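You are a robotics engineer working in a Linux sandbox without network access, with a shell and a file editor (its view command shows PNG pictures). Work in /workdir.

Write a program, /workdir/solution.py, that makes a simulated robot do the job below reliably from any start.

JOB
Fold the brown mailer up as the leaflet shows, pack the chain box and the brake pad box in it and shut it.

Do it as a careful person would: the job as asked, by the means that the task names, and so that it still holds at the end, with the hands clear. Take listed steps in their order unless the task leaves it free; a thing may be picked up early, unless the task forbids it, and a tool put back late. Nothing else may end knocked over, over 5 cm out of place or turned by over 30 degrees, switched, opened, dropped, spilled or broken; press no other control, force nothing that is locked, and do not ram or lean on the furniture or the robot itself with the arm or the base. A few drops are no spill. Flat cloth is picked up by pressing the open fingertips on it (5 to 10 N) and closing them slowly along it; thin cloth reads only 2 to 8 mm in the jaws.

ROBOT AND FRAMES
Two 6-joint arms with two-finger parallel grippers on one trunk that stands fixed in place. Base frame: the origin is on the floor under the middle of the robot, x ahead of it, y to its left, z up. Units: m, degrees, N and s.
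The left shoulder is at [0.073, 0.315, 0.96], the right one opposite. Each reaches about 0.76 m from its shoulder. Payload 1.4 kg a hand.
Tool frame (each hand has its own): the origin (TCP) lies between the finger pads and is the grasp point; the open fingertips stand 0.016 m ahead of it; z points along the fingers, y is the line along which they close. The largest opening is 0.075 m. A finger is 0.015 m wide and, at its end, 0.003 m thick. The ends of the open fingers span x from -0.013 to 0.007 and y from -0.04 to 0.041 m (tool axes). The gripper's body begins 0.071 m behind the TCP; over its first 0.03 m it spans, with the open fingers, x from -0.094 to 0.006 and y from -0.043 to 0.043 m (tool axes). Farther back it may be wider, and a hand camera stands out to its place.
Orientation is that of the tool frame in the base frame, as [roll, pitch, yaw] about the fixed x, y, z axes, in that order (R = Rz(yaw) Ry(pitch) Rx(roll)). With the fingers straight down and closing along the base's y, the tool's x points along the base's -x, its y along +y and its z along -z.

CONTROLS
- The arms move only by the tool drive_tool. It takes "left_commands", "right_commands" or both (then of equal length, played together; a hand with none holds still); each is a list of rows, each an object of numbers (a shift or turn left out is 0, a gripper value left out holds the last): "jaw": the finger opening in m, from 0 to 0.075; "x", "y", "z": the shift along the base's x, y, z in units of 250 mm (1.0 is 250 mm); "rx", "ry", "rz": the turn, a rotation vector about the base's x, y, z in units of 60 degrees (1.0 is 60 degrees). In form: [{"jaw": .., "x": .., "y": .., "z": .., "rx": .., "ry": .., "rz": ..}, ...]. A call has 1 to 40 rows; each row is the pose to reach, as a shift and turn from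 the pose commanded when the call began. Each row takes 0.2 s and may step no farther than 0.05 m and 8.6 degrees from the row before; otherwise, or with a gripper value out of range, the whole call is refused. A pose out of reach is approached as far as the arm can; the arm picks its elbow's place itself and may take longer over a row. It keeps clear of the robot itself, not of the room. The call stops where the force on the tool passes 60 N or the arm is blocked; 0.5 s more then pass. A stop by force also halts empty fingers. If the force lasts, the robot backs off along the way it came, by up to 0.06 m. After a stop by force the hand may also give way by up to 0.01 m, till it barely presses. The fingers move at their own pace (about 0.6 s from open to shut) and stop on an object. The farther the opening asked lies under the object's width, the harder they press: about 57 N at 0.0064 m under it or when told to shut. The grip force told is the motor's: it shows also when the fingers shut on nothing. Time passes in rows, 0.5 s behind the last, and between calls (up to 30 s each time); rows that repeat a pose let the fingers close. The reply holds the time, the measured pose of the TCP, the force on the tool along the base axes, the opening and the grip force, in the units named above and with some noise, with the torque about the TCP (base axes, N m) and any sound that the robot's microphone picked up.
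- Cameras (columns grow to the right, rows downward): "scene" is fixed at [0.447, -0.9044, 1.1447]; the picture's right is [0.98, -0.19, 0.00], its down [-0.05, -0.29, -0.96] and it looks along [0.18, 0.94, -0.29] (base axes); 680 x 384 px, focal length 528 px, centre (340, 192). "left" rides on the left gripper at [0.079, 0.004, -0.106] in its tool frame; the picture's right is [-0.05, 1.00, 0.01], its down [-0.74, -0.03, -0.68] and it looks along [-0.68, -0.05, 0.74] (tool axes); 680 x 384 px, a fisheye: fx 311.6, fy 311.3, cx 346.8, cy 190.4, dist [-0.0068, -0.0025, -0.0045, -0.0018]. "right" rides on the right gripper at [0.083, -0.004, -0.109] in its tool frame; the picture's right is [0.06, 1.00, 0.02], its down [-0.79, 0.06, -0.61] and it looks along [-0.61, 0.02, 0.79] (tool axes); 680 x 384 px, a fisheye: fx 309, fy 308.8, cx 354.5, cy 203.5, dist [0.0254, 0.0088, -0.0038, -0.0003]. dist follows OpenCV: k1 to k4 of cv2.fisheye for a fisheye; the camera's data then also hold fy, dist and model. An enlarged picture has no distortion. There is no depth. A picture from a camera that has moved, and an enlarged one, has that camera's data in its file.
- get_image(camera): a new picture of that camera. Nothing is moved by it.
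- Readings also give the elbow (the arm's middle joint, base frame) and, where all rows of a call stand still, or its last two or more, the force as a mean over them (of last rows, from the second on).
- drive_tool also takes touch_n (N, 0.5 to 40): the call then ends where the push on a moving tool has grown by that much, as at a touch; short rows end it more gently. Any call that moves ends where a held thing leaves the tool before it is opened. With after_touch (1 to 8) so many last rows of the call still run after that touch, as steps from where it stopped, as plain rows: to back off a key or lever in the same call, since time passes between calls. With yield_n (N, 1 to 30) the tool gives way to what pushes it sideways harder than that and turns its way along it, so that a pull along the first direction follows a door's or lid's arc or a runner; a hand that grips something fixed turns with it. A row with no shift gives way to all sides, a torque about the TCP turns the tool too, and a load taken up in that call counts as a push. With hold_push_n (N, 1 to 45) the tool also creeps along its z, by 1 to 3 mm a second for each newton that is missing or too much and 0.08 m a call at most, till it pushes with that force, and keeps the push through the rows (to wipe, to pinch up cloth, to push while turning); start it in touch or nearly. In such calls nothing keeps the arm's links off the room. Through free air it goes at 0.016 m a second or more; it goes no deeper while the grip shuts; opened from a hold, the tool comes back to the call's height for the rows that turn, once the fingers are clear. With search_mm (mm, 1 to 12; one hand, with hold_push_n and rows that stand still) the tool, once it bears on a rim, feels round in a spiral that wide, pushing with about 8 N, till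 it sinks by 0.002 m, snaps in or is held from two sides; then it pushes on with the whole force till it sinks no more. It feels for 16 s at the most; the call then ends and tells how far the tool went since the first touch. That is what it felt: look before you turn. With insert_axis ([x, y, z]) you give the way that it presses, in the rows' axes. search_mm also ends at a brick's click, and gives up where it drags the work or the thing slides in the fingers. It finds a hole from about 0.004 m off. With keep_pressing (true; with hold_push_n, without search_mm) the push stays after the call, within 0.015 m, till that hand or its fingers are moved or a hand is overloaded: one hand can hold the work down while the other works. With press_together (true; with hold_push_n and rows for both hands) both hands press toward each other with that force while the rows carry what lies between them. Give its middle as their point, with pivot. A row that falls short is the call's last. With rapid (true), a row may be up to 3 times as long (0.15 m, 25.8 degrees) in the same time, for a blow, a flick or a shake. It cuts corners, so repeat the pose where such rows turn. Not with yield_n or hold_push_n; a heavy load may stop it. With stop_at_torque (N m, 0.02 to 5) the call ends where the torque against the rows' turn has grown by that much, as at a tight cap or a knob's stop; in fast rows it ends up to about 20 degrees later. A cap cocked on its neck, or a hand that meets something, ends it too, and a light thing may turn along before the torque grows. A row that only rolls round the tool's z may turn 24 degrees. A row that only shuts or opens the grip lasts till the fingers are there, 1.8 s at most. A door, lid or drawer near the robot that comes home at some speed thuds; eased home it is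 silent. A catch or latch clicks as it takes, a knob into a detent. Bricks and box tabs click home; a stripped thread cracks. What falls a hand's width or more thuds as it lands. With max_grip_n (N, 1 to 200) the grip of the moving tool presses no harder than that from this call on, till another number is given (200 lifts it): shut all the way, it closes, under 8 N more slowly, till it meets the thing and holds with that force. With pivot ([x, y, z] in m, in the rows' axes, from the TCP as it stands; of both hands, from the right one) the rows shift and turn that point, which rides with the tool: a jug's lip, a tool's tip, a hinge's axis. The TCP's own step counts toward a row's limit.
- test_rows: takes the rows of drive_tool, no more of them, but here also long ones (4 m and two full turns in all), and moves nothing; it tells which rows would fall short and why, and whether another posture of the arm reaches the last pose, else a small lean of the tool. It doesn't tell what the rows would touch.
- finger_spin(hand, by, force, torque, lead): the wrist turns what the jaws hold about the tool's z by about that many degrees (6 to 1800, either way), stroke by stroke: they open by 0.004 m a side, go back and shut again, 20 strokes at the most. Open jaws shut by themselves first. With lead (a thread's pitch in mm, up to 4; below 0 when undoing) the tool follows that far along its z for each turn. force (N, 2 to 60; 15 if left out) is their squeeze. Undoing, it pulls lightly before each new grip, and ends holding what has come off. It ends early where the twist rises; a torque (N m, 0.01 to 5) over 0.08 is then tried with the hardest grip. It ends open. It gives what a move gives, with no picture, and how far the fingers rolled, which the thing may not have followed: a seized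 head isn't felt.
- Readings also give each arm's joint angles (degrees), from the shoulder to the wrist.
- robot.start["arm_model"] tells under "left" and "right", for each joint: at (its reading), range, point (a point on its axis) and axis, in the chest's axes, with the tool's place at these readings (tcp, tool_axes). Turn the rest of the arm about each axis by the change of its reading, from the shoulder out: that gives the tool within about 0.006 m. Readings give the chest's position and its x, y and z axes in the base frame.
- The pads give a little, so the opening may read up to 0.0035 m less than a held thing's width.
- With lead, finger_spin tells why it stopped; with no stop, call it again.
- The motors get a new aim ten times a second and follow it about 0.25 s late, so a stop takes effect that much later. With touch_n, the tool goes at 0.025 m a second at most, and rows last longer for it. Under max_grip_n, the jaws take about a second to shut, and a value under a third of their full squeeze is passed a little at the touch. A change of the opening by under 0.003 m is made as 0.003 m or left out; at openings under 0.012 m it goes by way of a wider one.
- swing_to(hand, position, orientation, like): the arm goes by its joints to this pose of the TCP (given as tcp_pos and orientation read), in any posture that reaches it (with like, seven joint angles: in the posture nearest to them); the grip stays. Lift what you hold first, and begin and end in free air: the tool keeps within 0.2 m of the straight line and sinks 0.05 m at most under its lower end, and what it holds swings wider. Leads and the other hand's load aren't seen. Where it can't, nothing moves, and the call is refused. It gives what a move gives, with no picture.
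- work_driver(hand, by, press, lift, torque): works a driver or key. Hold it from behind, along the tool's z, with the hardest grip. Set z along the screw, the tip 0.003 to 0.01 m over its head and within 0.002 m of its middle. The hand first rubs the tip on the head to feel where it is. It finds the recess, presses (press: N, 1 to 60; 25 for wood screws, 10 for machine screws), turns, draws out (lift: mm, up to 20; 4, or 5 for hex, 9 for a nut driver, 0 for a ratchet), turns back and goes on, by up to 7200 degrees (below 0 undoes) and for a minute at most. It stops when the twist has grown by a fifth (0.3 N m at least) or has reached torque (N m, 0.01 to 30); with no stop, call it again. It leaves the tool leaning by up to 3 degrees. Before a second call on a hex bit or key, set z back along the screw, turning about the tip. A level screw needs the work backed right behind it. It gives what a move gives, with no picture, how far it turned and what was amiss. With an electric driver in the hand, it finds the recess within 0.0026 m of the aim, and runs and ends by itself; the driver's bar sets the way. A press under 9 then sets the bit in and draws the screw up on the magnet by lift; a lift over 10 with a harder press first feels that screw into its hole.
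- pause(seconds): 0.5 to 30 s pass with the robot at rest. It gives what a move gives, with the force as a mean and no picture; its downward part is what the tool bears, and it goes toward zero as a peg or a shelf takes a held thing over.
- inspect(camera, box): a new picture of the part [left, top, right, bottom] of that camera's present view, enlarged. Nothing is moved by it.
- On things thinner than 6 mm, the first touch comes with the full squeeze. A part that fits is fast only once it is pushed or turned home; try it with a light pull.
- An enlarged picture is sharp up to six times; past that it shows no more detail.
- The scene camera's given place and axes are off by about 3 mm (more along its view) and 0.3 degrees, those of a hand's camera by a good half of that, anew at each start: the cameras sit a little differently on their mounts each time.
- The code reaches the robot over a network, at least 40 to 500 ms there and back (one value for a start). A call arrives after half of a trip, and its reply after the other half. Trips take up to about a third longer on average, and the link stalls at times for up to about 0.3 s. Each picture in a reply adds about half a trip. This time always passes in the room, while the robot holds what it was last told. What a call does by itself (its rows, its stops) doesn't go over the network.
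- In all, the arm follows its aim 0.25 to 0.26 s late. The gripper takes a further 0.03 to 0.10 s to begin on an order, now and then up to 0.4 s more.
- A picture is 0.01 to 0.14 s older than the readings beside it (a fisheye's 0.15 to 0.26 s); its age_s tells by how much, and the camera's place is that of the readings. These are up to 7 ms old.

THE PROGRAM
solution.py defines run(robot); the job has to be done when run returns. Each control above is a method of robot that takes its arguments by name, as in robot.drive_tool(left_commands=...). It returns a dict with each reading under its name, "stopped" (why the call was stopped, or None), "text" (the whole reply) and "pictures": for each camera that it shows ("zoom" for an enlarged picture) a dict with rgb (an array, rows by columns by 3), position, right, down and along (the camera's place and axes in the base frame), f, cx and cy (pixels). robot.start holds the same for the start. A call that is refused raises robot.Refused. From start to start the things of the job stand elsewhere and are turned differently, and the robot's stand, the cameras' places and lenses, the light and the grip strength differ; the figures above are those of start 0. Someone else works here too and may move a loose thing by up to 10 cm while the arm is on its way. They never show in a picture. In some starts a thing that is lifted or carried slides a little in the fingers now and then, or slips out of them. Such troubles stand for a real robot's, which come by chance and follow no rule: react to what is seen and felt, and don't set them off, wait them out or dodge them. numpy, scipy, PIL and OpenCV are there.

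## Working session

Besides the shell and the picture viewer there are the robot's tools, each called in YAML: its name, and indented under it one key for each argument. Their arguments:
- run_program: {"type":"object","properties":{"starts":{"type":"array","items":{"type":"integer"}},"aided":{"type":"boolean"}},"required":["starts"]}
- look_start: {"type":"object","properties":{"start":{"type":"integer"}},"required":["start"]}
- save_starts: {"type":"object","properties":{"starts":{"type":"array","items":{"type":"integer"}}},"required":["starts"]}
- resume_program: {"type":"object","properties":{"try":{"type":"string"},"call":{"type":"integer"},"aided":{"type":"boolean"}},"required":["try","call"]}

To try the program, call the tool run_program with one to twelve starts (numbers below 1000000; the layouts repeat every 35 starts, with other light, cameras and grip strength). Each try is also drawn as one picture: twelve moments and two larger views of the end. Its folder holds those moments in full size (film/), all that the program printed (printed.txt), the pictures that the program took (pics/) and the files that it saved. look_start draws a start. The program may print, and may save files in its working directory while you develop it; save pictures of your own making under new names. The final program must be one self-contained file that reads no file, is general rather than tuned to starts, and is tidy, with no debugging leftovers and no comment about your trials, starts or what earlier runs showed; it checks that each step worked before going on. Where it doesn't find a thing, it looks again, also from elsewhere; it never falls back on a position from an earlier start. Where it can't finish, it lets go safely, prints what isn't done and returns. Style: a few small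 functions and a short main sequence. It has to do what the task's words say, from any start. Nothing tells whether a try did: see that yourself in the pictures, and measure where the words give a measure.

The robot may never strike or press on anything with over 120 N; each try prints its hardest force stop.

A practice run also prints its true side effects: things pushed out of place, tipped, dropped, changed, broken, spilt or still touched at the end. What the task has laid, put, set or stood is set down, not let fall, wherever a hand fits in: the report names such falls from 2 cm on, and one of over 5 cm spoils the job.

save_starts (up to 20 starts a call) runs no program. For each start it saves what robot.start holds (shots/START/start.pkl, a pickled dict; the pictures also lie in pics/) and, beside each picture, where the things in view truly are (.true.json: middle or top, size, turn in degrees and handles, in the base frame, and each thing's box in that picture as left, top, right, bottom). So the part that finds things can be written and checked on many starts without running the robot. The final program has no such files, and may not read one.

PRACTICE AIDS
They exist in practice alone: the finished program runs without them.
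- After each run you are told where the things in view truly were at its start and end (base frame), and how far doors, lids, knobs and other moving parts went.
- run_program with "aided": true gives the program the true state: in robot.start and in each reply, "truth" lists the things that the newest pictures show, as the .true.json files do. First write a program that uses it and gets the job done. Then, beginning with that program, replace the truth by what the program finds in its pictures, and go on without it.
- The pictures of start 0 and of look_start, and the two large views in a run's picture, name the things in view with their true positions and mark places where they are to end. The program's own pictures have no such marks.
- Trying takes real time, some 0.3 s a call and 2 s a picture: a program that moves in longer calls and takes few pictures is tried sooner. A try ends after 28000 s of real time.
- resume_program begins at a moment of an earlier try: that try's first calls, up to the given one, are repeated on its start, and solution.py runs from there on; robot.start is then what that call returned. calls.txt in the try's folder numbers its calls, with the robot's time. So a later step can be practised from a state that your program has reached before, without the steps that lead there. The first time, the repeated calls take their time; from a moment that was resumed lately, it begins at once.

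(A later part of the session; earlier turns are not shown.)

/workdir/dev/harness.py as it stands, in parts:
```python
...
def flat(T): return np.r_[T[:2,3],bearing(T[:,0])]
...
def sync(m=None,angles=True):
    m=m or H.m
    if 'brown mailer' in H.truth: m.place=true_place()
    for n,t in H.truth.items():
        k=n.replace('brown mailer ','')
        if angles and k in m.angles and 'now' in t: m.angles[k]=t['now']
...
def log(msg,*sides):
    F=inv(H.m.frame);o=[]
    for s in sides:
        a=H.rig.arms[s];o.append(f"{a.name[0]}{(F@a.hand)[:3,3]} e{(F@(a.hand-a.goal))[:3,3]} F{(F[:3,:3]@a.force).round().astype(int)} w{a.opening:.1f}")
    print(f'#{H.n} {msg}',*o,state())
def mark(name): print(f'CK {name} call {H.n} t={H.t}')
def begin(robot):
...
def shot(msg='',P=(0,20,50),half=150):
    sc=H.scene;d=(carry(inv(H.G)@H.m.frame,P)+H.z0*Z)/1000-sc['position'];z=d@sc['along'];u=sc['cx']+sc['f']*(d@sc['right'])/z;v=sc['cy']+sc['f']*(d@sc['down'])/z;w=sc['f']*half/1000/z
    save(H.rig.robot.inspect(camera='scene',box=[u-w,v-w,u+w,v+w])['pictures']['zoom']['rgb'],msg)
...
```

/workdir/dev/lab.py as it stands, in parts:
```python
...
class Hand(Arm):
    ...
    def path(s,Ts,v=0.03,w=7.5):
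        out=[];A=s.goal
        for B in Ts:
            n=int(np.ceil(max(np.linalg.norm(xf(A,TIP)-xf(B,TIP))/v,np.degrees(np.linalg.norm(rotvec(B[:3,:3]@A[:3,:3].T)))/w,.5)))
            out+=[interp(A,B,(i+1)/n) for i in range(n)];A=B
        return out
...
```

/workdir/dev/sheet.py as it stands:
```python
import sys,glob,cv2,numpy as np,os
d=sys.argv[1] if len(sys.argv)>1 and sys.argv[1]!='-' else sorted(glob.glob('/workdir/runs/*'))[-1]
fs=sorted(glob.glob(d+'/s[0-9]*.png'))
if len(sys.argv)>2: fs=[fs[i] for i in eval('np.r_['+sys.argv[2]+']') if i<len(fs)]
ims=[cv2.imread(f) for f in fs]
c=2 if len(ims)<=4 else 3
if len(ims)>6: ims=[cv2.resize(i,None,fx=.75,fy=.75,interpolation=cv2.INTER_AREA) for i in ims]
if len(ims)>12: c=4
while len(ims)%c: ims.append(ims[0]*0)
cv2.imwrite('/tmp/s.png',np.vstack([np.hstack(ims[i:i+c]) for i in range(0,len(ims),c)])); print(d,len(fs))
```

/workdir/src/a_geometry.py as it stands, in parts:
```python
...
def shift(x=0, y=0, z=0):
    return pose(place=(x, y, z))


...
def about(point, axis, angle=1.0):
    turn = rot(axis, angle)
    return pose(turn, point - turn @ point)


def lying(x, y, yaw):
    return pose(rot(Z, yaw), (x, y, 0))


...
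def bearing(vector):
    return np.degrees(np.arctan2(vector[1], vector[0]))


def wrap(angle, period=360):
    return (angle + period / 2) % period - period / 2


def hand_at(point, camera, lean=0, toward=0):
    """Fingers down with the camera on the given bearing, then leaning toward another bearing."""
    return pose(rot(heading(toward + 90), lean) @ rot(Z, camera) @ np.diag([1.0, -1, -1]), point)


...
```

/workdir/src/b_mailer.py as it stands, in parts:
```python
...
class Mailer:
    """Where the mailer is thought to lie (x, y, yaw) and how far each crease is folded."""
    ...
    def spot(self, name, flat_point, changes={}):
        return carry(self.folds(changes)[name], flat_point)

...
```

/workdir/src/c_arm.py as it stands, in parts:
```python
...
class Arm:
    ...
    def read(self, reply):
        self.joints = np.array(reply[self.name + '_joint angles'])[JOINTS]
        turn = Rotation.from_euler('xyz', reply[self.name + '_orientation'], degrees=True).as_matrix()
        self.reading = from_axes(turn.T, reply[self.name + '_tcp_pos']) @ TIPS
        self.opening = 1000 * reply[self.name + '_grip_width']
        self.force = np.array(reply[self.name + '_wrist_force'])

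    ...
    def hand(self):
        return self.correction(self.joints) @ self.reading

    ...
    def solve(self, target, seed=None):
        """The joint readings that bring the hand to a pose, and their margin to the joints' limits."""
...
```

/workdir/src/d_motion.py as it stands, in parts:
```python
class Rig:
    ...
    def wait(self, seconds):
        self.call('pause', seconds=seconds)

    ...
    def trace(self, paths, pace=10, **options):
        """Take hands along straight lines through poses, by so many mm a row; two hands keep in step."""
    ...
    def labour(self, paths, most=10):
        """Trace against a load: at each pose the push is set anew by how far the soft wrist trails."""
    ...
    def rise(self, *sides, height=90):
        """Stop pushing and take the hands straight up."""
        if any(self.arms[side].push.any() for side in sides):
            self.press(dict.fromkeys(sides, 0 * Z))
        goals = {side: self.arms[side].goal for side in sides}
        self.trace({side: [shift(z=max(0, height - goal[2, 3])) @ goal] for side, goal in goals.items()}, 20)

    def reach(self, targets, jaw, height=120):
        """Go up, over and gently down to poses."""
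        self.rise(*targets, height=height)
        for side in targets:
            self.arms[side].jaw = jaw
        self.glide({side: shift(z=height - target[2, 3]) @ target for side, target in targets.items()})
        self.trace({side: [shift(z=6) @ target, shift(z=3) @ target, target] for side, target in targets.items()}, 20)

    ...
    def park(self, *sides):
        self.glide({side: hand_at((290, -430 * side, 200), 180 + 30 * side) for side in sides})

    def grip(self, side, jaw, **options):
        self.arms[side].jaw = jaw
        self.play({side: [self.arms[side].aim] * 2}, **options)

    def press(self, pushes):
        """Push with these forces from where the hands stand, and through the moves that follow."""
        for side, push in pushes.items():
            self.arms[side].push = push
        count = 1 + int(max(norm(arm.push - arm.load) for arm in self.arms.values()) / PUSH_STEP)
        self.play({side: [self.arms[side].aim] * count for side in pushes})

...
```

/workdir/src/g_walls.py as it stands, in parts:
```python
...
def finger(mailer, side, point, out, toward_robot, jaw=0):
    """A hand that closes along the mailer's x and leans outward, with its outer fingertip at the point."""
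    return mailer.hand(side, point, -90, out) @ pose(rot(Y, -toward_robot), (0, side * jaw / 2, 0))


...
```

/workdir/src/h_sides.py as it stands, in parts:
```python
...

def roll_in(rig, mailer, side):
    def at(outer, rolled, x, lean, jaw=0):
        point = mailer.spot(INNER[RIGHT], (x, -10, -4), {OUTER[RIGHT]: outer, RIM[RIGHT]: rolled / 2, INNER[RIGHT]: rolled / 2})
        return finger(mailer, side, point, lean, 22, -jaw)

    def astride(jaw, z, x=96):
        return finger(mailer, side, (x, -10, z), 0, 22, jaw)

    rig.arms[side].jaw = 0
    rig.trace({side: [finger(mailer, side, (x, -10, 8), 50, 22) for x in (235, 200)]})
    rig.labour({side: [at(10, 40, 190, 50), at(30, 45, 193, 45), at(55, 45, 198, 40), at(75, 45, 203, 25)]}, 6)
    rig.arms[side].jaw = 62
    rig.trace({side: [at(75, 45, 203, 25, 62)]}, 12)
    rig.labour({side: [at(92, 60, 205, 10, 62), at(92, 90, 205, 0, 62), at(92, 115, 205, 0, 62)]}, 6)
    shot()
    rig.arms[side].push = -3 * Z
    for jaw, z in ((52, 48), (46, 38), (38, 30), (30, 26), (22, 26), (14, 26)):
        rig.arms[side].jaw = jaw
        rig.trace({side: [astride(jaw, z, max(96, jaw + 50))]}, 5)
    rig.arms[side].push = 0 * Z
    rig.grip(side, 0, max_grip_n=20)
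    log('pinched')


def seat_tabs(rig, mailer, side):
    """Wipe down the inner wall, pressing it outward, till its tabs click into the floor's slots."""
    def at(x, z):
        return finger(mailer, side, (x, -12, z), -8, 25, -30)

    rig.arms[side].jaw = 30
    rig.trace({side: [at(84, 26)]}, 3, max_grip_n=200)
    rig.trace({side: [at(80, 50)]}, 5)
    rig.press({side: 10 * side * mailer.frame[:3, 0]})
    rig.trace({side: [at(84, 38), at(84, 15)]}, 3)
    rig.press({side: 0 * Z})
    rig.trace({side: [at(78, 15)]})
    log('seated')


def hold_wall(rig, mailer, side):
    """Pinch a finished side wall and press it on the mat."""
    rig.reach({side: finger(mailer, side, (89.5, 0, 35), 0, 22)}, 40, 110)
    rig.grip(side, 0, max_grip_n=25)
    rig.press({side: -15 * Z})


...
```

```bash
cd /workdir && dev/tr 264 326 | cut -c1-150; echo; dev/tr 204 240 051_start1 | cut -c1-150
```

```text
#264 L[-175 -6 99] e[-1 -2 -1] w24 R[84 -7 108] e[0 0 -2] w0 | 
#265 R[89 1 110] e[0 1 0] w40 | 
#266 R[89 2 35] e[0 2 0] w40 | M[406 -32 -85]
#267 R[89 2 35] e[0 3 0] w9 | M[415 -29 -91]
#268 R[92 -2 32] e[2 -2 -3] p[0 0 -15] w9 | M[413 -30 -90]
#269 L[-175 -18 99] e[-1 -1 -1] w24 R[92 -15 32] e[2 -2 -3] p[0 0 -15] w9 | 
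#270 L[-158 72 89] e[-2 -1 -1] w0 | 
#271 L[-157 73 11] e[-1 0 -1] w0 | 
#272 L[-126 71 11] e[-1 -2 0] w0 | 
#273 L[-131 58 15] e[-2 3 1] w0 | lbe=9
#274 L[-127 38 18] e[-1 0 1] w0 | lbe=34
#275 L[-116 23 20] e[-1 -1 -1] p[1 0 0] w0 | lbe=54
#276 L[-98 15 19] e[1 -1 0] p[1 0 0] w0 | lbe=79
#277 L[-80 16 19] e[2 0 2] p[1 0 0] w0 | lbe=103
#278 L[-69 19 14] e[0 -2 0] p[1 0 0] w0 | lbe=122
#279 L[-59 27 15] e[1 0 3] p[1 1 0] w0 | lbe=144
#281 L[-171 38 17] e[0 1 -1] w0 | lbe=85
#282 L[-171 37 88] e[-1 -2 -2] w0 R[92 -14 32] e[3 -2 -3] p[0 0 -15] w9 | 
#283 L[-156 -73 90] e[0 0 0] w0 | 
#284 L[-156 -73 13] e[0 0 1] w0 | 
#285 L[-126 -73 12] e[0 0 1] w0 | 
#286 L[-129 -55 13] e[0 0 0] w0 | lfe=0
#287 L[-128 -44 14] e[-2 -6 -3] w0 | lfe=16
#288 L[-115 -18 25] e[0 6 4] p[1 1 1] w0 | lfe=62
#289 L[-101 -16 20] e[-2 1 1] p[1 0 0] w0 | lfe=81
#290 L[-81 -13 17] e[1 3 1] p[1 0 0] w0 | lfe=109
#291 L[-68 -22 15] e[1 -1 1] p[1 0 -1] w0 | lfe=131
#292 L[-59 -27 13] e[1 1 1] p[1 0 -1] w0 | lfe=148
#294 L[-170 -40 16] e[0 -2 -2] w0 | lfe=88
#295 L[-172 -41 90] e[0 -2 0] w0 R[91 -15 32] e[3 -2 -3] p[0 0 -15] w9 | 
#296 L[-208 -1 91] e[0 -1 1] w40 | 
#297 L[-208 0 4] e[0 0 1] w40 | 
#298 L[-205 0 4] e[-2 0 1] w40 | 
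#299 L[-203 0 4] e[1 0 1] p[6 0 -2] w41 | 
#300 L[-194 -1 33] e[3 -1 -2] p[6 0 -2] w41 | M[412 -32 -90] liw=7 lwt=7 low=5
#301 L[-153 1 75] e[8 1 8] p[4 0 0] w40 R[96 -16 32] e[7 -3 -3] p[0 0 -15] w9 | M[413 -38 -91] liw=64 lwt=13 low=-0
#302 L[-228 -1 37] e[1 -1 0] w40 | liw=30 lwt=7
#303 L[-199 -12 9] e[1 -2 1] w0 R[89 -14 32] e[7 -2 -3] p[0 0 -15] w9 | 
#304 L[-183 -10 32] e[0 0 -1] w0 | liw=38 lwt=9 low=5
#305 L[-167 -11 64] e[-2 -1 -2] w0 | liw=41 lwt=12 low=23
#306 L[-131 -7 95] e[-1 3 0] p[0 0 1] w0 | liw=55 lwt=16 low=38
#307 L[-93 -10 108] e[1 0 1] p[1 -1 1] w0 | liw=51 low=61
#308 L[-118 -11 93] e[3 -1 0] p[1 -1 1] w62 | liw=41 lwt=11 low=38
#309 L[-84 -12 90] e[0 -2 1] p[1 -1 1] w62 | liw=58 lwt=16 low=51
#310 L[-78 -11 75] e[-2 -1 2] p[1 0 0] w62 | liw=79 lwt=18 low=48
#311 L[-78 -11 58] e[-1 -1 5] p[1 0 0] w62 | liw=104 lbe=83 low=42
#313 L[-92 -12 47] e[-16 -2 -1] p[0 0 -3] w52 | liw=114 low=29 lbe=89
#314 L[-85 -13 36] e[-12 -3 -2] p[0 0 -3] w46 | lfe=97 liw=136 lbe=97 lwt=17
#315 L[-85 -14 28] e[-8 -4 -2] p[0 0 -3] w39 | lfe=91 liw=147 low=27 lbe=91
#316 L[-87 -13 23] e[-6 -3 -3] p[0 0 -3] w30 | lfe=88 liw=152 low=25 lbe=88
#317 L[-89 -13 22] e[-4 -3 -4] p[0 0 -3] w22 | low=22 lbe=86 lwt=14
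#318 L[-91 -13 22] e[-2 -3 -4] p[0 0 -3] w14 | low=20
#319 L[-90 -12 24] e[-1 -2 -2] w2 | low=22
#320 L[-95 -8 30] e[3 4 1] w30 | liw=128 low=0 lwt=10
#321 L[-95 -11 52] e[0 1 0] w30 | liw=91 low=17 lwt=7
#322 L[-141 -24 54] e[-46 -12 2] p[-10 0 0] w30 | lfe=32 liw=82 low=4
#323 L[-148 -23 21] e[-49 -11 4] p[-10 0 0] w30 | lfe=10 liw=72 lwt=5 low=1
#324 L[-102 -12 18] e[-3 0 1] w30 | low=3
#325 L[-94 -11 18] e[-1 1 1] w30 | lfe=11
#326 L[-94 -11 108] e[-1 1 -2] w30 | lfe=13

#204 R[166 62 128] e[1 3 1] w60 | 
#205 L[-79 -9 -6] e[-7 -10 -10] p[0 0 -28] w24 R[161 69 127] e[0 2 0] w60 | 
#206 R[208 0 90] e[0 1 0] w40 | 
#207 R[209 -1 5] e[0 -1 2] w40 | 
#208 R[207 -1 4] e[3 -1 1] w40 | 
#209 R[200 -2 5] e[-4 -2 2] p[-6 0 -2] w40 | 
#210 R[196 -2 32] e[-1 -2 -2] p[-6 0 -2] w40 | riw=8 rwt=9 row=4
#211 L[-81 -10 -7] e[-9 -11 -10] p[0 0 -28] w24 R[182 0 58] e[10 0 -3] p[-4 0 0] w40 | M[399 -27 -89] riw=30 rwt=15 row=-0
#212 R[231 1 37] e[1 1 0] w40 | riw=11 rwt=6
#213 L[-78 -9 -7] e[-9 -11 -10] p[0 0 -28] w24 R[209 -7 5] e[9 4 -3] w0 | riw=13
#214 R[190 -3 30] e[8 7 -3] w0 | riw=25 rwt=16 row=4 bw=83
#215 R[163 -15 66] e[-2 -5 0] p[-2 -1 1] w0 | riw=19 rwt=13 row=34
#216 R[128 -13 95] e[-3 -3 0] p[-1 -1 1] w0 | row=60
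#217 R[90 -9 108] e[-3 1 2] p[-1 0 1] w0 | row=80 rbe=88
#218 R[119 -10 95] e[-3 0 2] p[0 0 1] w62 | rwt=11 rfe=88
#219 R[89 -10 89] e[6 0 -1] p[0 0 1] w62 | riw=28 rwt=27 row=90 rfe=90 rbe=90
#220 R[71 -9 75] e[-4 1 2] p[-2 0 1] w62 | rwt=55
#221 R[72 -9 57] e[-5 1 3] p[-1 -1 0] w62 | rwt=75
#223 R[74 -10 48] e[-2 1 0] p[0 0 -3] w52 | riw=38 rwt=80 row=86
#224 R[74 -10 38] e[1 0 0] p[0 0 -3] w46 | riw=43 rwt=89 row=88
#225 R[76 -10 32] e[-1 0 2] p[0 0 -3] w38 | riw=50
#226 R[80 -11 26] e[-1 -1 0] p[0 0 -3] w28 | riw=61 row=90 rwt=93 rbe=92
#227 R[84 -11 25] e[-2 -1 -1] p[0 0 -3] w23 | riw=72 rwt=90 rbe=89
#228 R[85 -12 26] e[-4 -2 0] p[0 0 -3] w15 | riw=98 rwt=73
#229 R[87 -10 26] e[-2 0 0] w11 | riw=108 rwt=69
#230 | riw=110
#231 R[89 -12 24] e[0 -2 -2] p[0 0 -10] w9 | rwt=70
#232 R[88 -11 25] e[-1 -1 -1] w9 | 
#234 R[91 -17 21] e[2 -7 -5] p[0 0 -20] w9 | 
#235 R[88 -10 26] e[-1 0 0] w9 | 
#237 R[88 -10 26] e[-1 0 0] w16 | 
#238 R[88 -10 26] e[-1 0 0] w25 | 
```

```bash
cd /workdir
python - <<'E'
s=open('src/h_sides.py').read()
a=s.index("def roll_in")
b=s.index("def seat_tabs")
s=s[:a]+'''def roll_in(rig, mailer, side):
    """Raise the outer wall from under the strip's end; one finger then holds it while the other rolls the rest in."""
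    def under(outer, bent, x, lean, jaw):
        point = mailer.spot(INNER[RIGHT], (x, -10, -4), {OUTER[RIGHT]: outer, RIM[RIGHT]: 12, INNER[RIGHT]: bent})
        return jaw, finger(mailer, side, point, lean, 25, -jaw)

    def astride(z, lean, jaw):
        return jaw, finger(mailer, side, (96, -10, z), lean, 25, jaw)

    rig.arms[side].jaw = 0
    rig.trace({side: [finger(mailer, side, (x, -10, 8), 50, 22) for x in (235, 198)]})
    for jaw, target in (under(10, 30, 185, 52, 0), under(30, 33, 180, 55, 0), under(55, 38, 178, 58, 14),
                        under(75, 40, 178, 60, 24), astride(52, 60, 35), astride(52, 45, 35), astride(52, 30, 35),
                        astride(52, 15, 35), astride(51, 0, 35), astride(44, 0, 29), astride(36, 0, 23), astride(28, 0, 16)):
        rig.arms[side].jaw = jaw
        rig.labour({side: [target]}, 8)
    rig.arms[side].push = 0 * Z
    rig.grip(side, 0, max_grip_n=20)
    log('pinched')


'''+s[b:]
s=s.replace("(89.5, 0, 35), 0, 22)","(89.5, -12, 38), 0, 30)")
open('src/h_sides.py','w').write(s)
E
cat > solution.py <<'E'
import sys;sys.path.insert(0,'/workdir/dev')
from harness import *
def run(robot):
    rig,m=begin(robot);L,R=rig.arms[LEFT],rig.arms[RIGHT];rig.talk=0
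    S=lambda:sync(angles=False)
    S();roll_in(rig,m,LEFT)
    S();seat_tabs(rig,m,LEFT)
    rig.rise(LEFT,height=110)
    mark('rolled')
E
python dev/dry.py 057/302
```

```text
calls 323
```

resume_program:
  try: "057_start1"
  call: 302
  aided: true

```text
start 1: the program ran to its end; ended at 643 s after 22 calls; force stops 0; side effects: wm box right side is still touched; wm box right inner is still touched; wm box right dust is still touched; picture: runs/058_start1/film.png
truly, at the start (base frame, m): brown mailer middle [0.404, -0.023, 0.743], turned -88.0 degrees; chain box middle [0.486, 0.253, 0.751], turned 136.0 degrees; brown mailer inside top [0.408, -0.022, 0.744], turned -88.0 degrees; brake pad box middle [0.362, -0.309, 0.75], turned 136.0 degrees; brown mailer left front ear middle [0.315, 0.088, 0.743], turned to -0.0 degrees (shut 90.0, open 0.0); brown mailer right front ear middle [0.324, -0.14, 0.743], turned to -0.0 degrees (shut 90.0, open 0.0); brown mailer right wall top middle [0.41, -0.182, 0.743], turned to 0.0 degrees (shut 90.0, open 0.0); brown mailer right inner wall middle [0.411, -0.217, 0.743], turned to 0.0 degrees (shut 90.0, open 0.0); brown mailer left outer wall middle [0.399, 0.102, 0.743], turned to -0.0 degrees (shut 90.0, open 0.0); brown mailer right outer wall middle [0.409, -0.147, 0.743], turned to -0.0 degrees (shut 90.0, open 0.0); brown mailer left wall top middle [0.398, 0.137, 0.743], turned to 0.0 degrees (shut 90.0, open 0.0); brown mailer front wall middle [0.319, -0.026, 0.743], turned to 0.0 degrees (shut 90.0, open 0.0); brown mailer left inner wall middle [0.396, 0.171, 0.743], turned to 0.0 degrees (shut 90.0, open 0.0); brown mailer left back ear middle [0.483, 0.094, 0.743], turned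 to 0.0 degrees (shut 90.0, open 0.0); brown mailer right back ear middle [0.492, -0.133, 0.743], turned to 0.0 degrees (shut 90.0, open 0.0); brown mailer back wall middle [0.489, -0.019, 0.743], turned to -0.0 degrees (shut 90.0, open 0.0)
truly, at the end (base frame, m): brown mailer middle [0.419, -0.023, 0.743], turned -90.0 degrees; chain box middle [0.486, 0.253, 0.751], turned 136.0 degrees; brake pad box middle [0.362, -0.309, 0.75], turned 136.0 degrees; brown mailer right wall top middle [0.42, -0.114, 0.806], turned to 82.7 degrees (shut 90.0, open 0.0); brown mailer right inner wall middle [0.42, -0.11, 0.776], turned to 97.7 degrees (shut 90.0, open 0.0); brown mailer right outer wall middle [0.42, -0.117, 0.775], turned to 89.6 degrees (shut 90.0, open 0.0); brown mailer right front ear middle [0.389, -0.113, 0.773], turned to 89.5 degrees (shut 90.0, open 0.0); brown mailer left wall top middle [0.419, 0.067, 0.807], turned to 79.5 degrees (shut 90.0, open 0.0); brown mailer left lid wing middle [0.478, 0.082, 0.859], turned to 0.0 degrees (shut 90.0, open 0.0); brown mailer left inner wall middle [0.419, 0.063, 0.777], turned to 99.7 degrees (shut 90.0, open 0.0); brown mailer left outer wall middle [0.419, 0.07, 0.775], turned to 89.6 degrees (shut 90.0, open 0.0); brown mailer left front ear middle [0.388, 0.067, 0.774], turned to 89.5 degrees (shut 90.0, open 0.0); brown mailer right lid wing middle [0.474, -0.128, 0.859], turned to 12.0 degrees (shut 90.0, open 0.0); brown mailer front wall middle [0.365, -0.023, 0.774], turned to 88.8 degrees (shut 90.0, open 0.0); brown mailer left back ear middle [0.45, 0.067, 0.774], turned to 89.5 degrees (shut 90.0, open 0.0); brown mailer lid middle [0.478, -0.023, 0.859], turned to -1.2 degrees (shut 90.0,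 open 0.0)
truly, parts that move: brown mailer left front ear turns from 90 (shut) to 0 (open) degrees: -0 at the start, -10.7 to 148.3 on the way, 89.5 at the end; brown mailer right front ear turns from 90 (shut) to 0 (open) degrees: -0 at the start, -0 to 90 on the way, 89.5 at the end; brown mailer right wall top turns from 90 (shut) to 0 (open) degrees: 0 at the start, 0 to 82.7 on the way, 82.7 at the end; brown mailer right inner wall turns from 90 (shut) to 0 (open) degrees: 0 at the start, 0 to 99.1 on the way, 97.7 at the end; brown mailer left outer wall turns from 90 (shut) to 0 (open) degrees: -0 at the start, -0 to 90.4 on the way, 89.6 at the end; brown mailer right outer wall turns from 90 (shut) to 0 (open) degrees: -0 at the start, -0 to 90.4 on the way, 89.6 at the end; brown mailer left wall top turns from 90 (shut) to 0 (open) degrees: 0 at the start, -0.2 to 80.6 on the way, 79.5 at the end; brown mailer front wall turns from 90 (shut) to 0 (open) degrees: 0 at the start, 0 to 88.8 on the way, 88.8 at the end
resume mismatch 0.0
  >>#315 stopped in row 2 (left hand): the held thing left the tool; the commanded pose is now the measured one
#317 pinched M[-0.  1. -0.] fw=88 lbe=90 lfe=90 liw=97 low=90 lwt=74 rfe=90 riw=98 rlw=13 row=90 rwt=82
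  >>#321 heard: click, click
#323 seated M[-12.9  -3.2   1. ] bw=88 fw=89 lbe=90 lfe=90 liw=100 low=90 lwt=80 rfe=90 riw=98 rlw=12 row=90 rwt=83
CK rolled call 324 t=642.5
```

```bash
cd /workdir && dev/tr | cut -c1-150
```

```text
#303 L[-197 -11 8] e[1 -1 0] w0 R[89 -14 32] e[7 -3 -3] p[0 0 -15] w9 | 
#304 L[-181 -10 28] e[-2 0 -1] w0 | liw=39 lwt=10 low=4
#305 L[-165 -10 50] e[-2 0 -2] w0 | liw=47 lwt=14 low=18
#306 L[-137 -8 71] e[1 2 2] p[1 0 1] w14 | liw=50 low=45
#307 L[-109 -10 81] e[3 0 7] p[1 0 1] w24 | liw=38 lwt=12 low=70 lbe=87
#308 L[-85 -9 71] e[2 1 4] p[0 0 -1] w35 | lwt=10 low=90 lbe=90
#309 L[-83 -10 65] e[1 0 0] p[0 -1 -2] w35 | lwt=18 liw=57 lfe=90
#310 L[-83 -11 60] e[-2 -1 -1] p[0 -1 -2] w35 | lwt=31 liw=68
#311 L[-79 -12 56] e[1 -2 -1] p[0 -1 -2] w35 | lwt=45
#312 L[-78 -11 51] e[1 -1 0] p[0 0 -2] w35 | lwt=59
#313 L[-80 -11 44] e[1 -1 0] p[0 0 -2] w29 | lwt=66 liw=74
#314 L[-84 -10 35] e[0 0 -1] p[0 0 -3] w23 | lwt=76 liw=81
#315 L[-86 -9 33] e[2 1 6] p[0 0 -3] w15 R[88 -11 34] e[7 1 -1] p[0 0 -15] w9 | liw=93
#315 >> stopped in row 2 (left hand): the held thing left the tool; the commanded pose is now the measured one
#316 L[-87 -10 32] e[1 0 4] p[0 0 -3] w15 R[89 -15 31] e[7 -3 -4] p[0 0 -15] w9 | 
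#317 L[-86 -11 32] e[2 -1 4] w14 | liw=97 lwt=74
#318 L[-92 -11 28] e[7 1 0] w30 R[89 -16 31] e[7 -3 -4] p[0 0 -15] w9 | liw=95
#319 L[-87 -11 50] e[8 1 -2] w30 | lwt=61 liw=82 low=86
#320 L[-115 -17 48] e[-21 -5 -4] p[-10 0 0] w30 R[81 -16 31] e[-1 -3 -4] p[0 0 -15] w9 | M[411 -25 -90] lwt=64 liw=116 low=90
#321 L[-117 -13 18] e[-18 -1 1] p[-10 0 0] w30 | liw=100 lwt=81
#321 >> heard: click, click
#322 L[-102 -13 16] e[-3 -1 -1] w30 | rlw=12
#323 L[-96 -12 16] e[-3 0 -1] w30 | 
#324 L[-96 -12 107] e[-3 0 -3] w30 | 
```

```bash
cd /workdir; ls runs/001*/pics runs/002*/pics 2>/dev/null | head -30; ls *.png /tmp/*.png 2>/dev/null
```

```text
/tmp/g.png
/tmp/h.png
/tmp/leaf.png
/tmp/m.png
/tmp/m0.png
/tmp/m1.png
/tmp/m2.png
/tmp/ortho.png
/tmp/ortho_raw.png
/tmp/s.png
```

View /tmp/leaf.png

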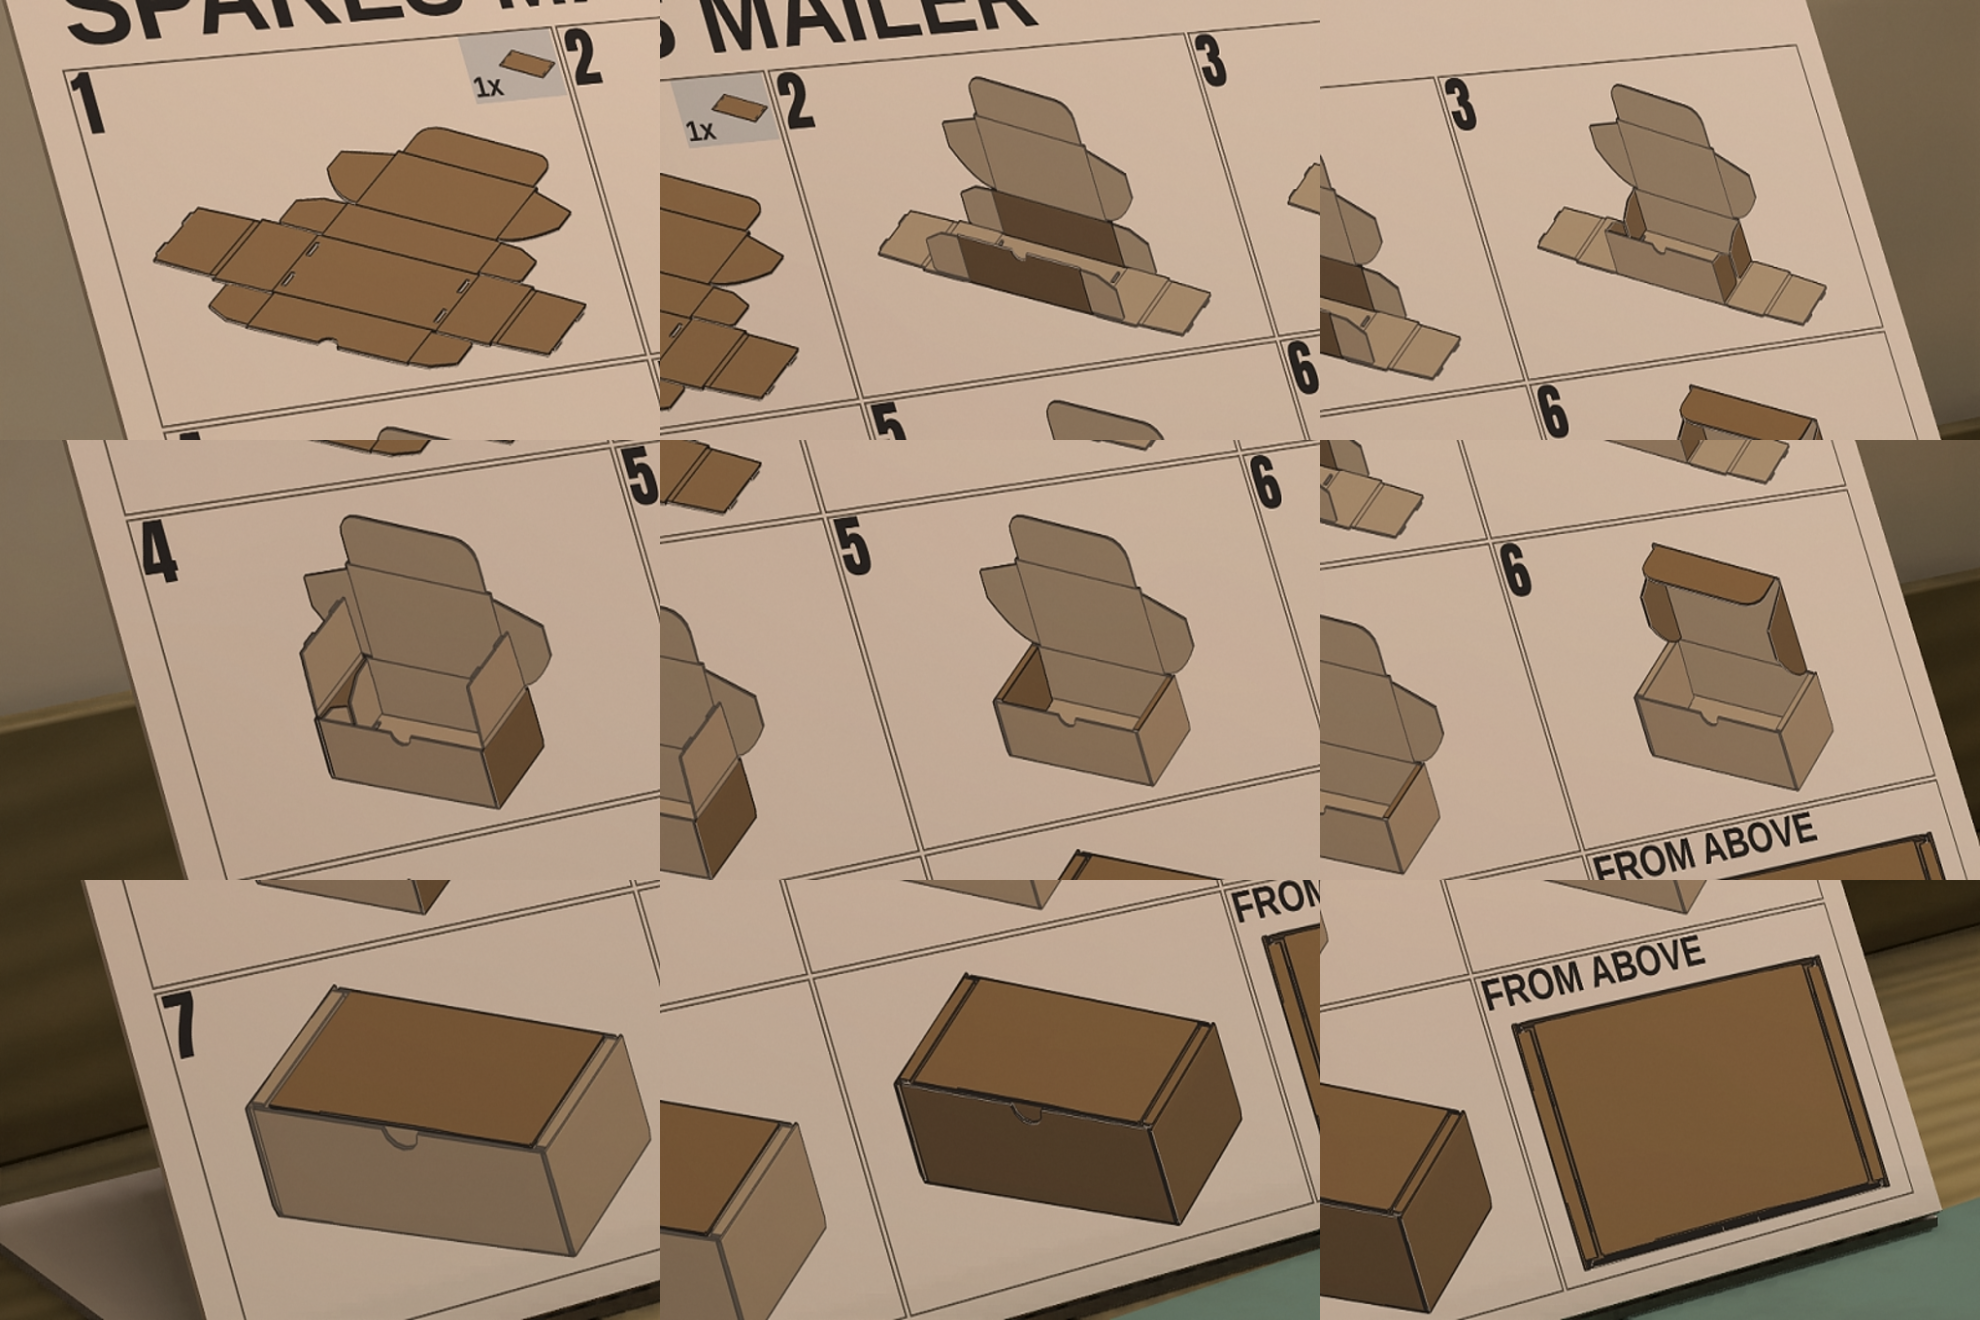

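```bash
cd /workdir
cat > src/i_lid.py <<'E'
# ---------------------------------------------------------------- shutting the lid

def fold_wing(rig, mailer, side):
    """Swing a wing round with one finger, till wing and lid lie between the jaws, and pinch its crease."""
    def at(angle, inward=0, jaw=44):
        tip = mailer.spot(WING[RIGHT], (124, 178, -3), {BACK: 89, LID: 0, WING[RIGHT]: angle})
        return mailer.hand(side, tip + (-inward, 44 - jaw / 2, 0), 0, 65)

    rig.reach({side: at(-15, -30)}, 44, 150)
    rig.trace({side: [at(-15)]})
    rig.labour({side: [at(angle) for angle in (15, 40, 65, 90)]}, 6)
    rig.arms[side].push = 0 * Z
    rig.trace({side: [at(90, 52)]}, 5)
    for jaw in (34, 24, 14):
        rig.arms[side].jaw = jaw
        rig.trace({side: [at(90, 52, jaw)]}, 2)
    shot()
    rig.wait(12)
    rig.arms[side].jaw = 44
    rig.trace({side: [at(90, 52), at(90, -50)]})
    log('wing')


def fold_flap(rig, mailer, side):
    """Pinch the tuck flap and turn it about its crease."""
    def at(angle, y=229):
        return mailer.hand(side, mailer.spot(FLAP, (20, y, 1.5), {BACK: 89, LID: -2, FLAP: angle}), 0, angle - 3, -90)

    rig.reach({side: at(0)}, 50, 250)
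    rig.grip(side, 0, max_grip_n=25)
    rig.press({side: -6 * Z})
    rig.trace({side: [at(angle) for angle in range(15, 76, 15)]})
    shot()
    rig.wait(8)
    rig.arms[side].push = 0 * Z
    rig.trace({side: [at(60), at(45)]})
    rig.grip(side, 30, max_grip_n=200)
    rig.trace({side: [at(45, 295)]})
    log('flap')


def shut_lid(rig, mailer, side):
    """With one finger on the flap and one on the lid, bring the flap in behind the front wall."""
    def wedge(lid, flap, on_lid):
        angles = {BACK: 89, LID: lid, FLAP: flap}
        front, back = mailer.spot(FLAP, (10, 264, -1), angles), mailer.spot(LID, (10, 221 - on_lid, -1), angles)
        rig.arms[side].jaw = norm(back - front)
        rig.trace({side: [mailer.hand(side, (front + back) / 2, 0, bearing((back - front)[1:]), -90)]}, 4)

    arc = [mailer.hand(side, mailer.spot(FLAP, (10, 264, -3), {BACK: 89, LID: 0, FLAP: angle}) + 23 * Y, 0)
           for angle in range(10, 111, 20)]
    rig.reach({side: arc[0]}, 46, 250)
    rig.trace({side: arc}, 4)
    wedge(0, 125, 25)
    wedge(0, 140, 33)
    wedge(0, 155, 39)
    shot()
    rig.wait(10)
    for lid in (0, 15, 30, 40, 50, 58, 64, 70):
        wedge(lid, 115, 30)
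        if lid in (40, 64): shot()
    log('tucked')


E
python - <<'E'
s=open('src/h_sides.py').read()
s=s.replace("(89.5, -12, 38), 0, 30)","(89.5, -22, 48), 0, 38)")
open('src/h_sides.py','w').write(s)
E
cat > solution.py <<'E'
import sys;sys.path.insert(0,'/workdir/dev')
from harness import *
def run(robot):
    rig,m=begin(robot);L,R=rig.arms[LEFT],rig.arms[RIGHT];rig.talk=0
    S=lambda:sync(angles=False)
    def free(s): rig.press({s:0*Z});rig.grip(s,30,max_grip_n=200);rig.rise(s,height=110)
    free(RIGHT)
    for s,p,w,z in((LEFT,(486,253,136),52,3),(RIGHT,(362,-309,136),48,22)):
        rig.park(-s)
        x,y,a=flat(getattr(H,'G',np.eye(4))@lying(*p));home=bearing(rig.arms[s].points[0]-(x,y,0));a=home+wrap(a-home,180)
        rig.reach({s:hand_at((x,y,3),a)},75,110);rig.grip(s,0,max_grip_n=20);w=rig.arms[s].opening
        S();rig.reach({s:m.hand(s,(0,-2,z+3.5),0)},0,100);log('put',s)
        rig.grip(s,w+12,max_grip_n=200);rig.rise(s,height=110)
    rig.park(RIGHT);shot();mark('packed')
    for s in (RIGHT,LEFT):
        S();hold_wall(rig,m,-s)
        S();fold_wing(rig,m,s)
        free(-s);rig.trace({-s:[shift(y=120*s)@rig.arms[-s].goal]},30)
    rig.park(LEFT);mark('wings')
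    S();fold_flap(rig,m,RIGHT);mark('flap')
    S();shut_lid(rig,m,RIGHT)
E
python dev/dry.py 058/324
```

```text
calls 333Traceback (most recent call last):
  File "/workdir/dev/dry.py", line 34, in <module>
    try: g['run'](None)
         ~~~~~~~~^^^^^^
  File "solution.py", line 12, in run
    S();rig.reach({s:m.hand(s,(0,-2,z+3.5),0)},0,100);log('put',s)
        ~~~~~~~~~^^^^^^^^^^^^^^^^^^^^^^^^^^^^^^^^^^^^
  File "/workdir/src/d_motion.py", line 96, in reach
    self.glide({side: shift(z=height - target[2, 3]) @ target for side, target in targets.items()})
    ~~~~~~~~~~^^^^^^^^^^^^^^^^^^^^^^^^^^^^^^^^^^^^^^^^^^^^^^^^^^^^^^^^^^^^^^^^^^^^^^^^^^^^^^^^^^^^^
  File "/workdir/src/d_motion.py", line 75, in glide
    arm, end = self.arms[side], self.joints_for(side, target)
                                ~~~~~~~~~~~~~~~^^^^^^^^^^^^^^
  File "/workdir/src/d_motion.py", line 44, in joints_for
    raise Trouble('a place is out of reach for the %s hand' % self.arms[side].name)
harness.Trouble: a place is out of reach for the left hand
```

```bash
cd /workdir/dev && cat > t.py <<'E'
from chk import *
print(ARMS[LEFT].range.T)
for p in((419,-23),(405,0),(380,0),(350,0),(486,253),(400,300),(300,300),(300,450),(550,350)):
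    m=Mailer((*p,-90));print(p,[ (ARMS[LEFT].solve(m.hand(LEFT,(0,0,6.5),c,l))[0][1:4],round(ARMS[LEFT].solve(m.hand(LEFT,(0,0,6.5),c,l))[1])) for c,l in((0,0),(0,15),(0,25),(-170,0))])
E
python t.py
```

```text
[[-148.  -88.    2.  -88.    2. -118.]
 [ 173.  118.  175.   88.  178.  118.]]
(419, -23) [(array([70., 45., 65.]), 23), (array([56., 72., 42.]), 46), (array([50., 84., 29.]), 59), (array([54., 75., 50.]), 1)]
(405, 0) [(array([61., 62., 57.]), 31), (array([50., 82., 37.]), 51), (array([45., 93., 25.]), 63), (array([49., 85., 45.]), 2)]
(380, 0) [(array([57., 70., 52.]), 36), (array([46., 89., 33.]), 55), (array([ 42., 100.,  21.]), 67), (array([45., 92., 42.]), 0)]
(350, 0) [(array([52., 79., 48.]), 40), (array([42., 97., 29.]), 59), (array([ 38., 107.,  17.]), 68), (array([ 41., 100.,  38.]), -3)]
(486, 253) [(array([49., 85., 45.]), 40), (array([47., 88., 43.]), 34), (array([47., 89., 43.]), 30), (array([49., 86., 45.]), 38)]
(400, 300) [(array([ 34., 115.,  31.]), 36), (array([ 32., 116.,  32.]), 27), (array([ 34., 114.,  35.]), 21), (array([ 35., 113.,  32.]), 45)]
(300, 300) [(array([ 19., 141.,  21.]), 34), (array([ 17., 142.,  22.]), 27), (array([ 19., 140.,  25.]), 19), (array([ 20., 139.,  21.]), 36)]
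(300, 450) [(array([ 21., 137.,  22.]), 4), (array([ 25., 128.,  35.]), -5), (array([ 31., 120.,  45.]), -12), (array([ 29., 123.,  28.]), 52)]
(550, 350) [(array([62., 61., 57.]), 27), (array([63., 58., 61.]), 22), (array([66., 53., 66.]), 17), (array([67., 51., 62.]), 26)]
```

```bash
cd /workdir && python - <<'E'
s=open('src/i_lid.py').read()
s=s.replace('''def fold_wing''','''def tongs(mailer, side, point, out, toward_robot=0):
    """A hand that leans outward and closes across the mailer's x, turned about that toward the robot."""
    return mailer.frame @ about(np.multiply(point, (side, 1, 1)), X, toward_robot) @ inv(mailer.frame) @ mailer.hand(side, point, 0, out)


def fold_wing''')
s=s.replace("mailer.hand(side, mailer.spot(FLAP, (20, y, 1.5), {BACK: 89, LID: -2, FLAP: angle}), 0, angle - 3, -90)","tongs(mailer, side, mailer.spot(FLAP, (20, y, 1.5), {BACK: 89, LID: -2, FLAP: angle}), 40, angle - 3)")
s=s.replace("mailer.hand(side, (front + back) / 2, 0, bearing((back - front)[1:]), -90)","tongs(mailer, side, (front + back) / 2, 40, bearing((back - front)[1:]))")
s=s.replace("mailer.hand(side, mailer.spot(FLAP, (10, 264, -3), {BACK: 89, LID: 0, FLAP: angle}) + 23 * Y, 0)","tongs(mailer, side, mailer.spot(FLAP, (10, 264, -3), {BACK: 89, LID: 0, FLAP: angle}) + 23 * Y, 40)")
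open('src/i_lid.py','w').write(s)
s=open('solution.py').read()
s=s.replace("hand_at((x,y,3),a)","hand_at((x,y,4),a,25,a)").replace("m.hand(s,(0,-2,z+3.5),0)","m.hand(s,(0,-2,z+4.5),0,25)")
open('solution.py','w').write(s)
E
python dev/dry.py 058/324 2>&1 | tail -20
```

```text
run:20/fold_flap:34/reach:96 right J3 -12
run:20/fold_flap:34/reach:97 right J3 -6
run:21/shut_lid:57/reach:96 right J3 -17
run:21/shut_lid:57/reach:97 right J3 -10
run:21/shut_lid:58/trace:59 right J3 -3
run:21/shut_lid:65/wedge:53 right J3 -7
calls 421
```

```bash
cd /workdir && sed -i 's/{BACK: 89, LID: -2, FLAP: angle}), 40,/{BACK: 89, LID: -2, FLAP: angle}), 52,/; s/\/ 2, 40, bearing/\/ 2, 52, bearing/; s/+ 23 \* Y, 40)/+ 23 * Y, 52)/; s/(20, y, 1.5)/(40, y, 1.5)/; s/(10, 264,/(40, 264,/g; s/(10, 221 -/(40, 221 -/' src/i_lid.py && python dev/dry.py 058/324 2>&1 | tail
```

```text
calls 421
```

resume_program:
  try: "058_start1"
  call: 324
  aided: true

```text
start 1: the program crashed; ended at 698 s after 26 calls; force stops 0; side effects: wm box front is still touched; wm box lid is still touched; picture: runs/059_start1/film.png
truly, at the start (base frame, m): brown mailer middle [0.404, -0.023, 0.743], turned -88.0 degrees; chain box middle [0.486, 0.253, 0.751], turned 136.0 degrees; brown mailer inside top [0.408, -0.022, 0.744], turned -88.0 degrees; brake pad box middle [0.362, -0.309, 0.75], turned 136.0 degrees; brown mailer left front ear middle [0.315, 0.088, 0.743], turned to -0.0 degrees (shut 90.0, open 0.0); brown mailer right front ear middle [0.324, -0.14, 0.743], turned to -0.0 degrees (shut 90.0, open 0.0); brown mailer right wall top middle [0.41, -0.182, 0.743], turned to 0.0 degrees (shut 90.0, open 0.0); brown mailer right inner wall middle [0.411,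 -0.217, 0.743], turned to 0.0 degrees (shut 90.0, open 0.0); brown mailer left outer wall middle [0.399, 0.102, 0.743], turned to -0.0 degrees (shut 90.0, open 0.0); brown mailer right outer wall middle [0.409, -0.147, 0.743], turned to -0.0 degrees (shut 90.0, open 0.0); brown mailer left wall top middle [0.398, 0.137, 0.743], turned to 0.0 degrees (shut 90.0, open 0.0); brown mailer front wall middle [0.319, -0.026, 0.743], turned to 0.0 degrees (shut 90.0, open 0.0); brown mailer left inner wall middle [0.396, 0.171, 0.743], turned to 0.0 degrees (shut 90.0, open 0.0); brown mailer left back ear middle [0.483, 0.094, 0.743], turned to 0.0 degrees (shut 90.0, open 0.0); brown mailer right back ear middle [0.492, -0.133, 0.743], turned to 0.0 degrees (shut 90.0, open 0.0); brown mailer back wall middle [0.489, -0.019, 0.743], turned to -0.0 degrees (shut 90.0, open 0.0)
truly, at the end (base frame, m): brown mailer middle [0.29, -0.419, 0.927], turned -149.0 degrees; chain box middle [0.423, -0.021, 0.751], turned 88.0 degrees; brake pad box middle [0.357, -0.341, 0.75], turned 166.0 degrees; brown mailer back wall middle [0.331, -0.466, 0.947], turned to 84.0 degrees (shut 90.0, open 0.0); brown mailer front wall middle [0.279, -0.366, 0.961], turned to 85.7 degrees (shut 90.0, open 0.0); brown mailer right inner wall middle [0.24, -0.454, 0.996], turned to 97.6 degrees (shut 90.0, open 0.0); brown mailer right outer wall middle [0.234, -0.458, 0.998], turned to 89.6 degrees (shut 90.0, open 0.0); brown mailer right back ear middle [0.252, -0.486, 0.993], turned to 89.4 degrees (shut 90.0, open 0.0); brown mailer right wall top middle [0.251, -0.453, 1.024], turned to 81.7 degrees (shut 90.0, open 0.0); brown mailer left inner wall middle [0.371, -0.375, 0.916], turned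 to 99.8 degrees (shut 90.0, open 0.0); brown mailer left back ear middle [0.389, -0.403, 0.909], turned to 89.4 degrees (shut 90.0, open 0.0); brown mailer left outer wall middle [0.376, -0.372, 0.911], turned to 89.6 degrees (shut 90.0, open 0.0); brown mailer lid middle [0.377, -0.47, 1.017], turned to -7.9 degrees (shut 90.0, open 0.0); brown mailer left wall top middle [0.388, -0.37, 0.94], turned to 79.5 degrees (shut 90.0, open 0.0); brown mailer left front ear middle [0.359, -0.345, 0.916], turned to 89.4 degrees (shut 90.0, open 0.0); brown mailer right lid wing middle [0.296, -0.513, 1.068], turned to 13.5 degrees (shut 90.0, open 0.0)
truly, parts that move: brown mailer left front ear turns from 90 (shut) to 0 (open) degrees: -0 at the start, -0 to 90 on the way, 89.4 at the end; brown mailer right front ear turns from 90 (shut) to 0 (open) degrees: -0 at the start, -0 to 90 on the way, 89.4 at the end; brown mailer right wall top turns from 90 (shut) to 0 (open) degrees: 0 at the start, 0 to 82.8 on the way, 81.7 at the end; brown mailer right inner wall turns from 90 (shut) to 0 (open) degrees: 0 at the start, 0 to 98.1 on the way, 97.6 at the end; brown mailer left outer wall turns from 90 (shut) to 0 (open) degrees: -0 at the start, -0 to 90.4 on the way, 89.6 at the end; brown mailer right outer wall turns from 90 (shut) to 0 (open) degrees: -0 at the start, -0 to 90.4 on the way, 89.6 at the end; brown mailer left wall top turns from 90 (shut) to 0 (open) degrees: 0 at the start, 0 to 80.6 on the way, 79.5 at the end; brown mailer front wall turns from 90 (shut) to 0 (open) degrees: 0 at the start, 0 to 91.2 on the way, 85.7 at the end
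resume mismatch 0.0
#335 put l[-2.6 -4.9  4.3] e[-2.6 -2.9 -3.2] F[ 0  2 -2] w51.9 M[225.1 -86.2  -1. ] tilt22 lbe=90 lfe=90 liw=100 llw=2 low=90 lwt=80 rbe=90 rfe=90 riw=98 rlw=14 row=90 rwt=82
#345 put r[ 1.5 -6.3 24.4] e[ 1.5 -4.3 -2.1] F[ 0 -1  2] w0.0 M[-0.6  5.1 -4. ] tilt14 bw=89 fw=91 lbe=90 lfe=90 liw=100 low=90 lwt=80 rbe=90 rfe=90 riw=98 row=90 rwt=82
CK packed call 349 t=696.3
Traceback (most recent call last):
  File "solution.py", line 16, in run
    S();hold_wall(rig,m,-s)
        ~~~~~~~~~^^^^^^^^^^
  File "/workdir/src/h_sides.py", line 74, in hold_wall
    rig.reach({side: finger(mailer, side, (89.5, -22, 48), 0, 38)}, 40, 110)
    ~~~~~~~~~^^^^^^^^^^^^^^^^^^^^^^^^^^^^^^^^^^^^^^^^^^^^^^^^^^^^^^^^^^^^^^^
  File "/workdir/src/d_motion.py", line 96, in reach
    self.glide({side: shift(z=height - target[2, 3]) @ target for side, target in targets.items()})
    ~~~~~~~~~~^^^^^^^^^^^^^^^^^^^^^^^^^^^^^^^^^^^^^^^^^^^^^^^^^^^^^^^^^^^^^^^^^^^^^^^^^^^^^^^^^^^^^
  File "/workdir/src/d_motion.py", line 75, in glide
    arm, end = self.arms[side], self.joints_for(side, target)
                                ~~~~~~~~~~~~~~~^^^^^^^^^^^^^^
  File "/workdir/src/d_motion.py", line 44, in joints_for
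    raise Trouble('a place is out of reach for the %s hand' % self.arms[side].name)
harness.Trouble: a place is out of reach for the left hand
```

```bash
cd /workdir && dev/tr | grep -v '| $' | cut -c1-150; python dev/sheet.py
```

```text
#325 R[80 -11 35] e[-1 2 0] w9 | M[411 -27 -90]
#326 R[81 -13 34] e[0 -1 -1] w30 | M[413 -29 -88] fw=89
#328 R[395 -120 199] e[1 -3 -1] w30 | bw=89
#330 L[-290 56 103] e[0 -3 -7] w75 | M[420 -24 -92]
#334 L[-3 -3 96] e[-3 -1 -4] w52 | M[337 -178 -86]
#335 L[-3 -5 4] e[-3 -3 -3] w52 | M[325 -246 -93] tilt=22
#336 L[-2 -4 5] e[-2 -2 -3] w64 | M[327 -242 -90] tilt=6
#338 L[-450 -146 198] e[-1 1 -2] w64 | l=1
#340 R[289 -60 107] e[0 -4 -3] w74 | M[333 -226 -83]
#341 R[291 -65 9] e[2 -9 5] w74 | M[343 -219 -81] fw=91 l=-2 tilt=12
#342 R[294 -65 9] e[5 -9 5] w67 | M[351 -221 -85]
#343 L[-655 -5 198] e[-1 1 -2] w64 R[90 -11 97] e[0 -5 -3] w49 | M[356 -220 -89] tilt=14
#346 R[1 -3 25] e[1 -1 -2] w74 | M[336 -220 -84] bw=84 fw=86 l=-8 tilt=7
#347 R[2 -8 107] e[2 -6 -3] w74 | M[331 -221 -85]
#348 R[202 -81 199] e[0 -2 -1] w74 | M[281 -421 -149] tilt=29
/workdir/runs/059_start1 1
```

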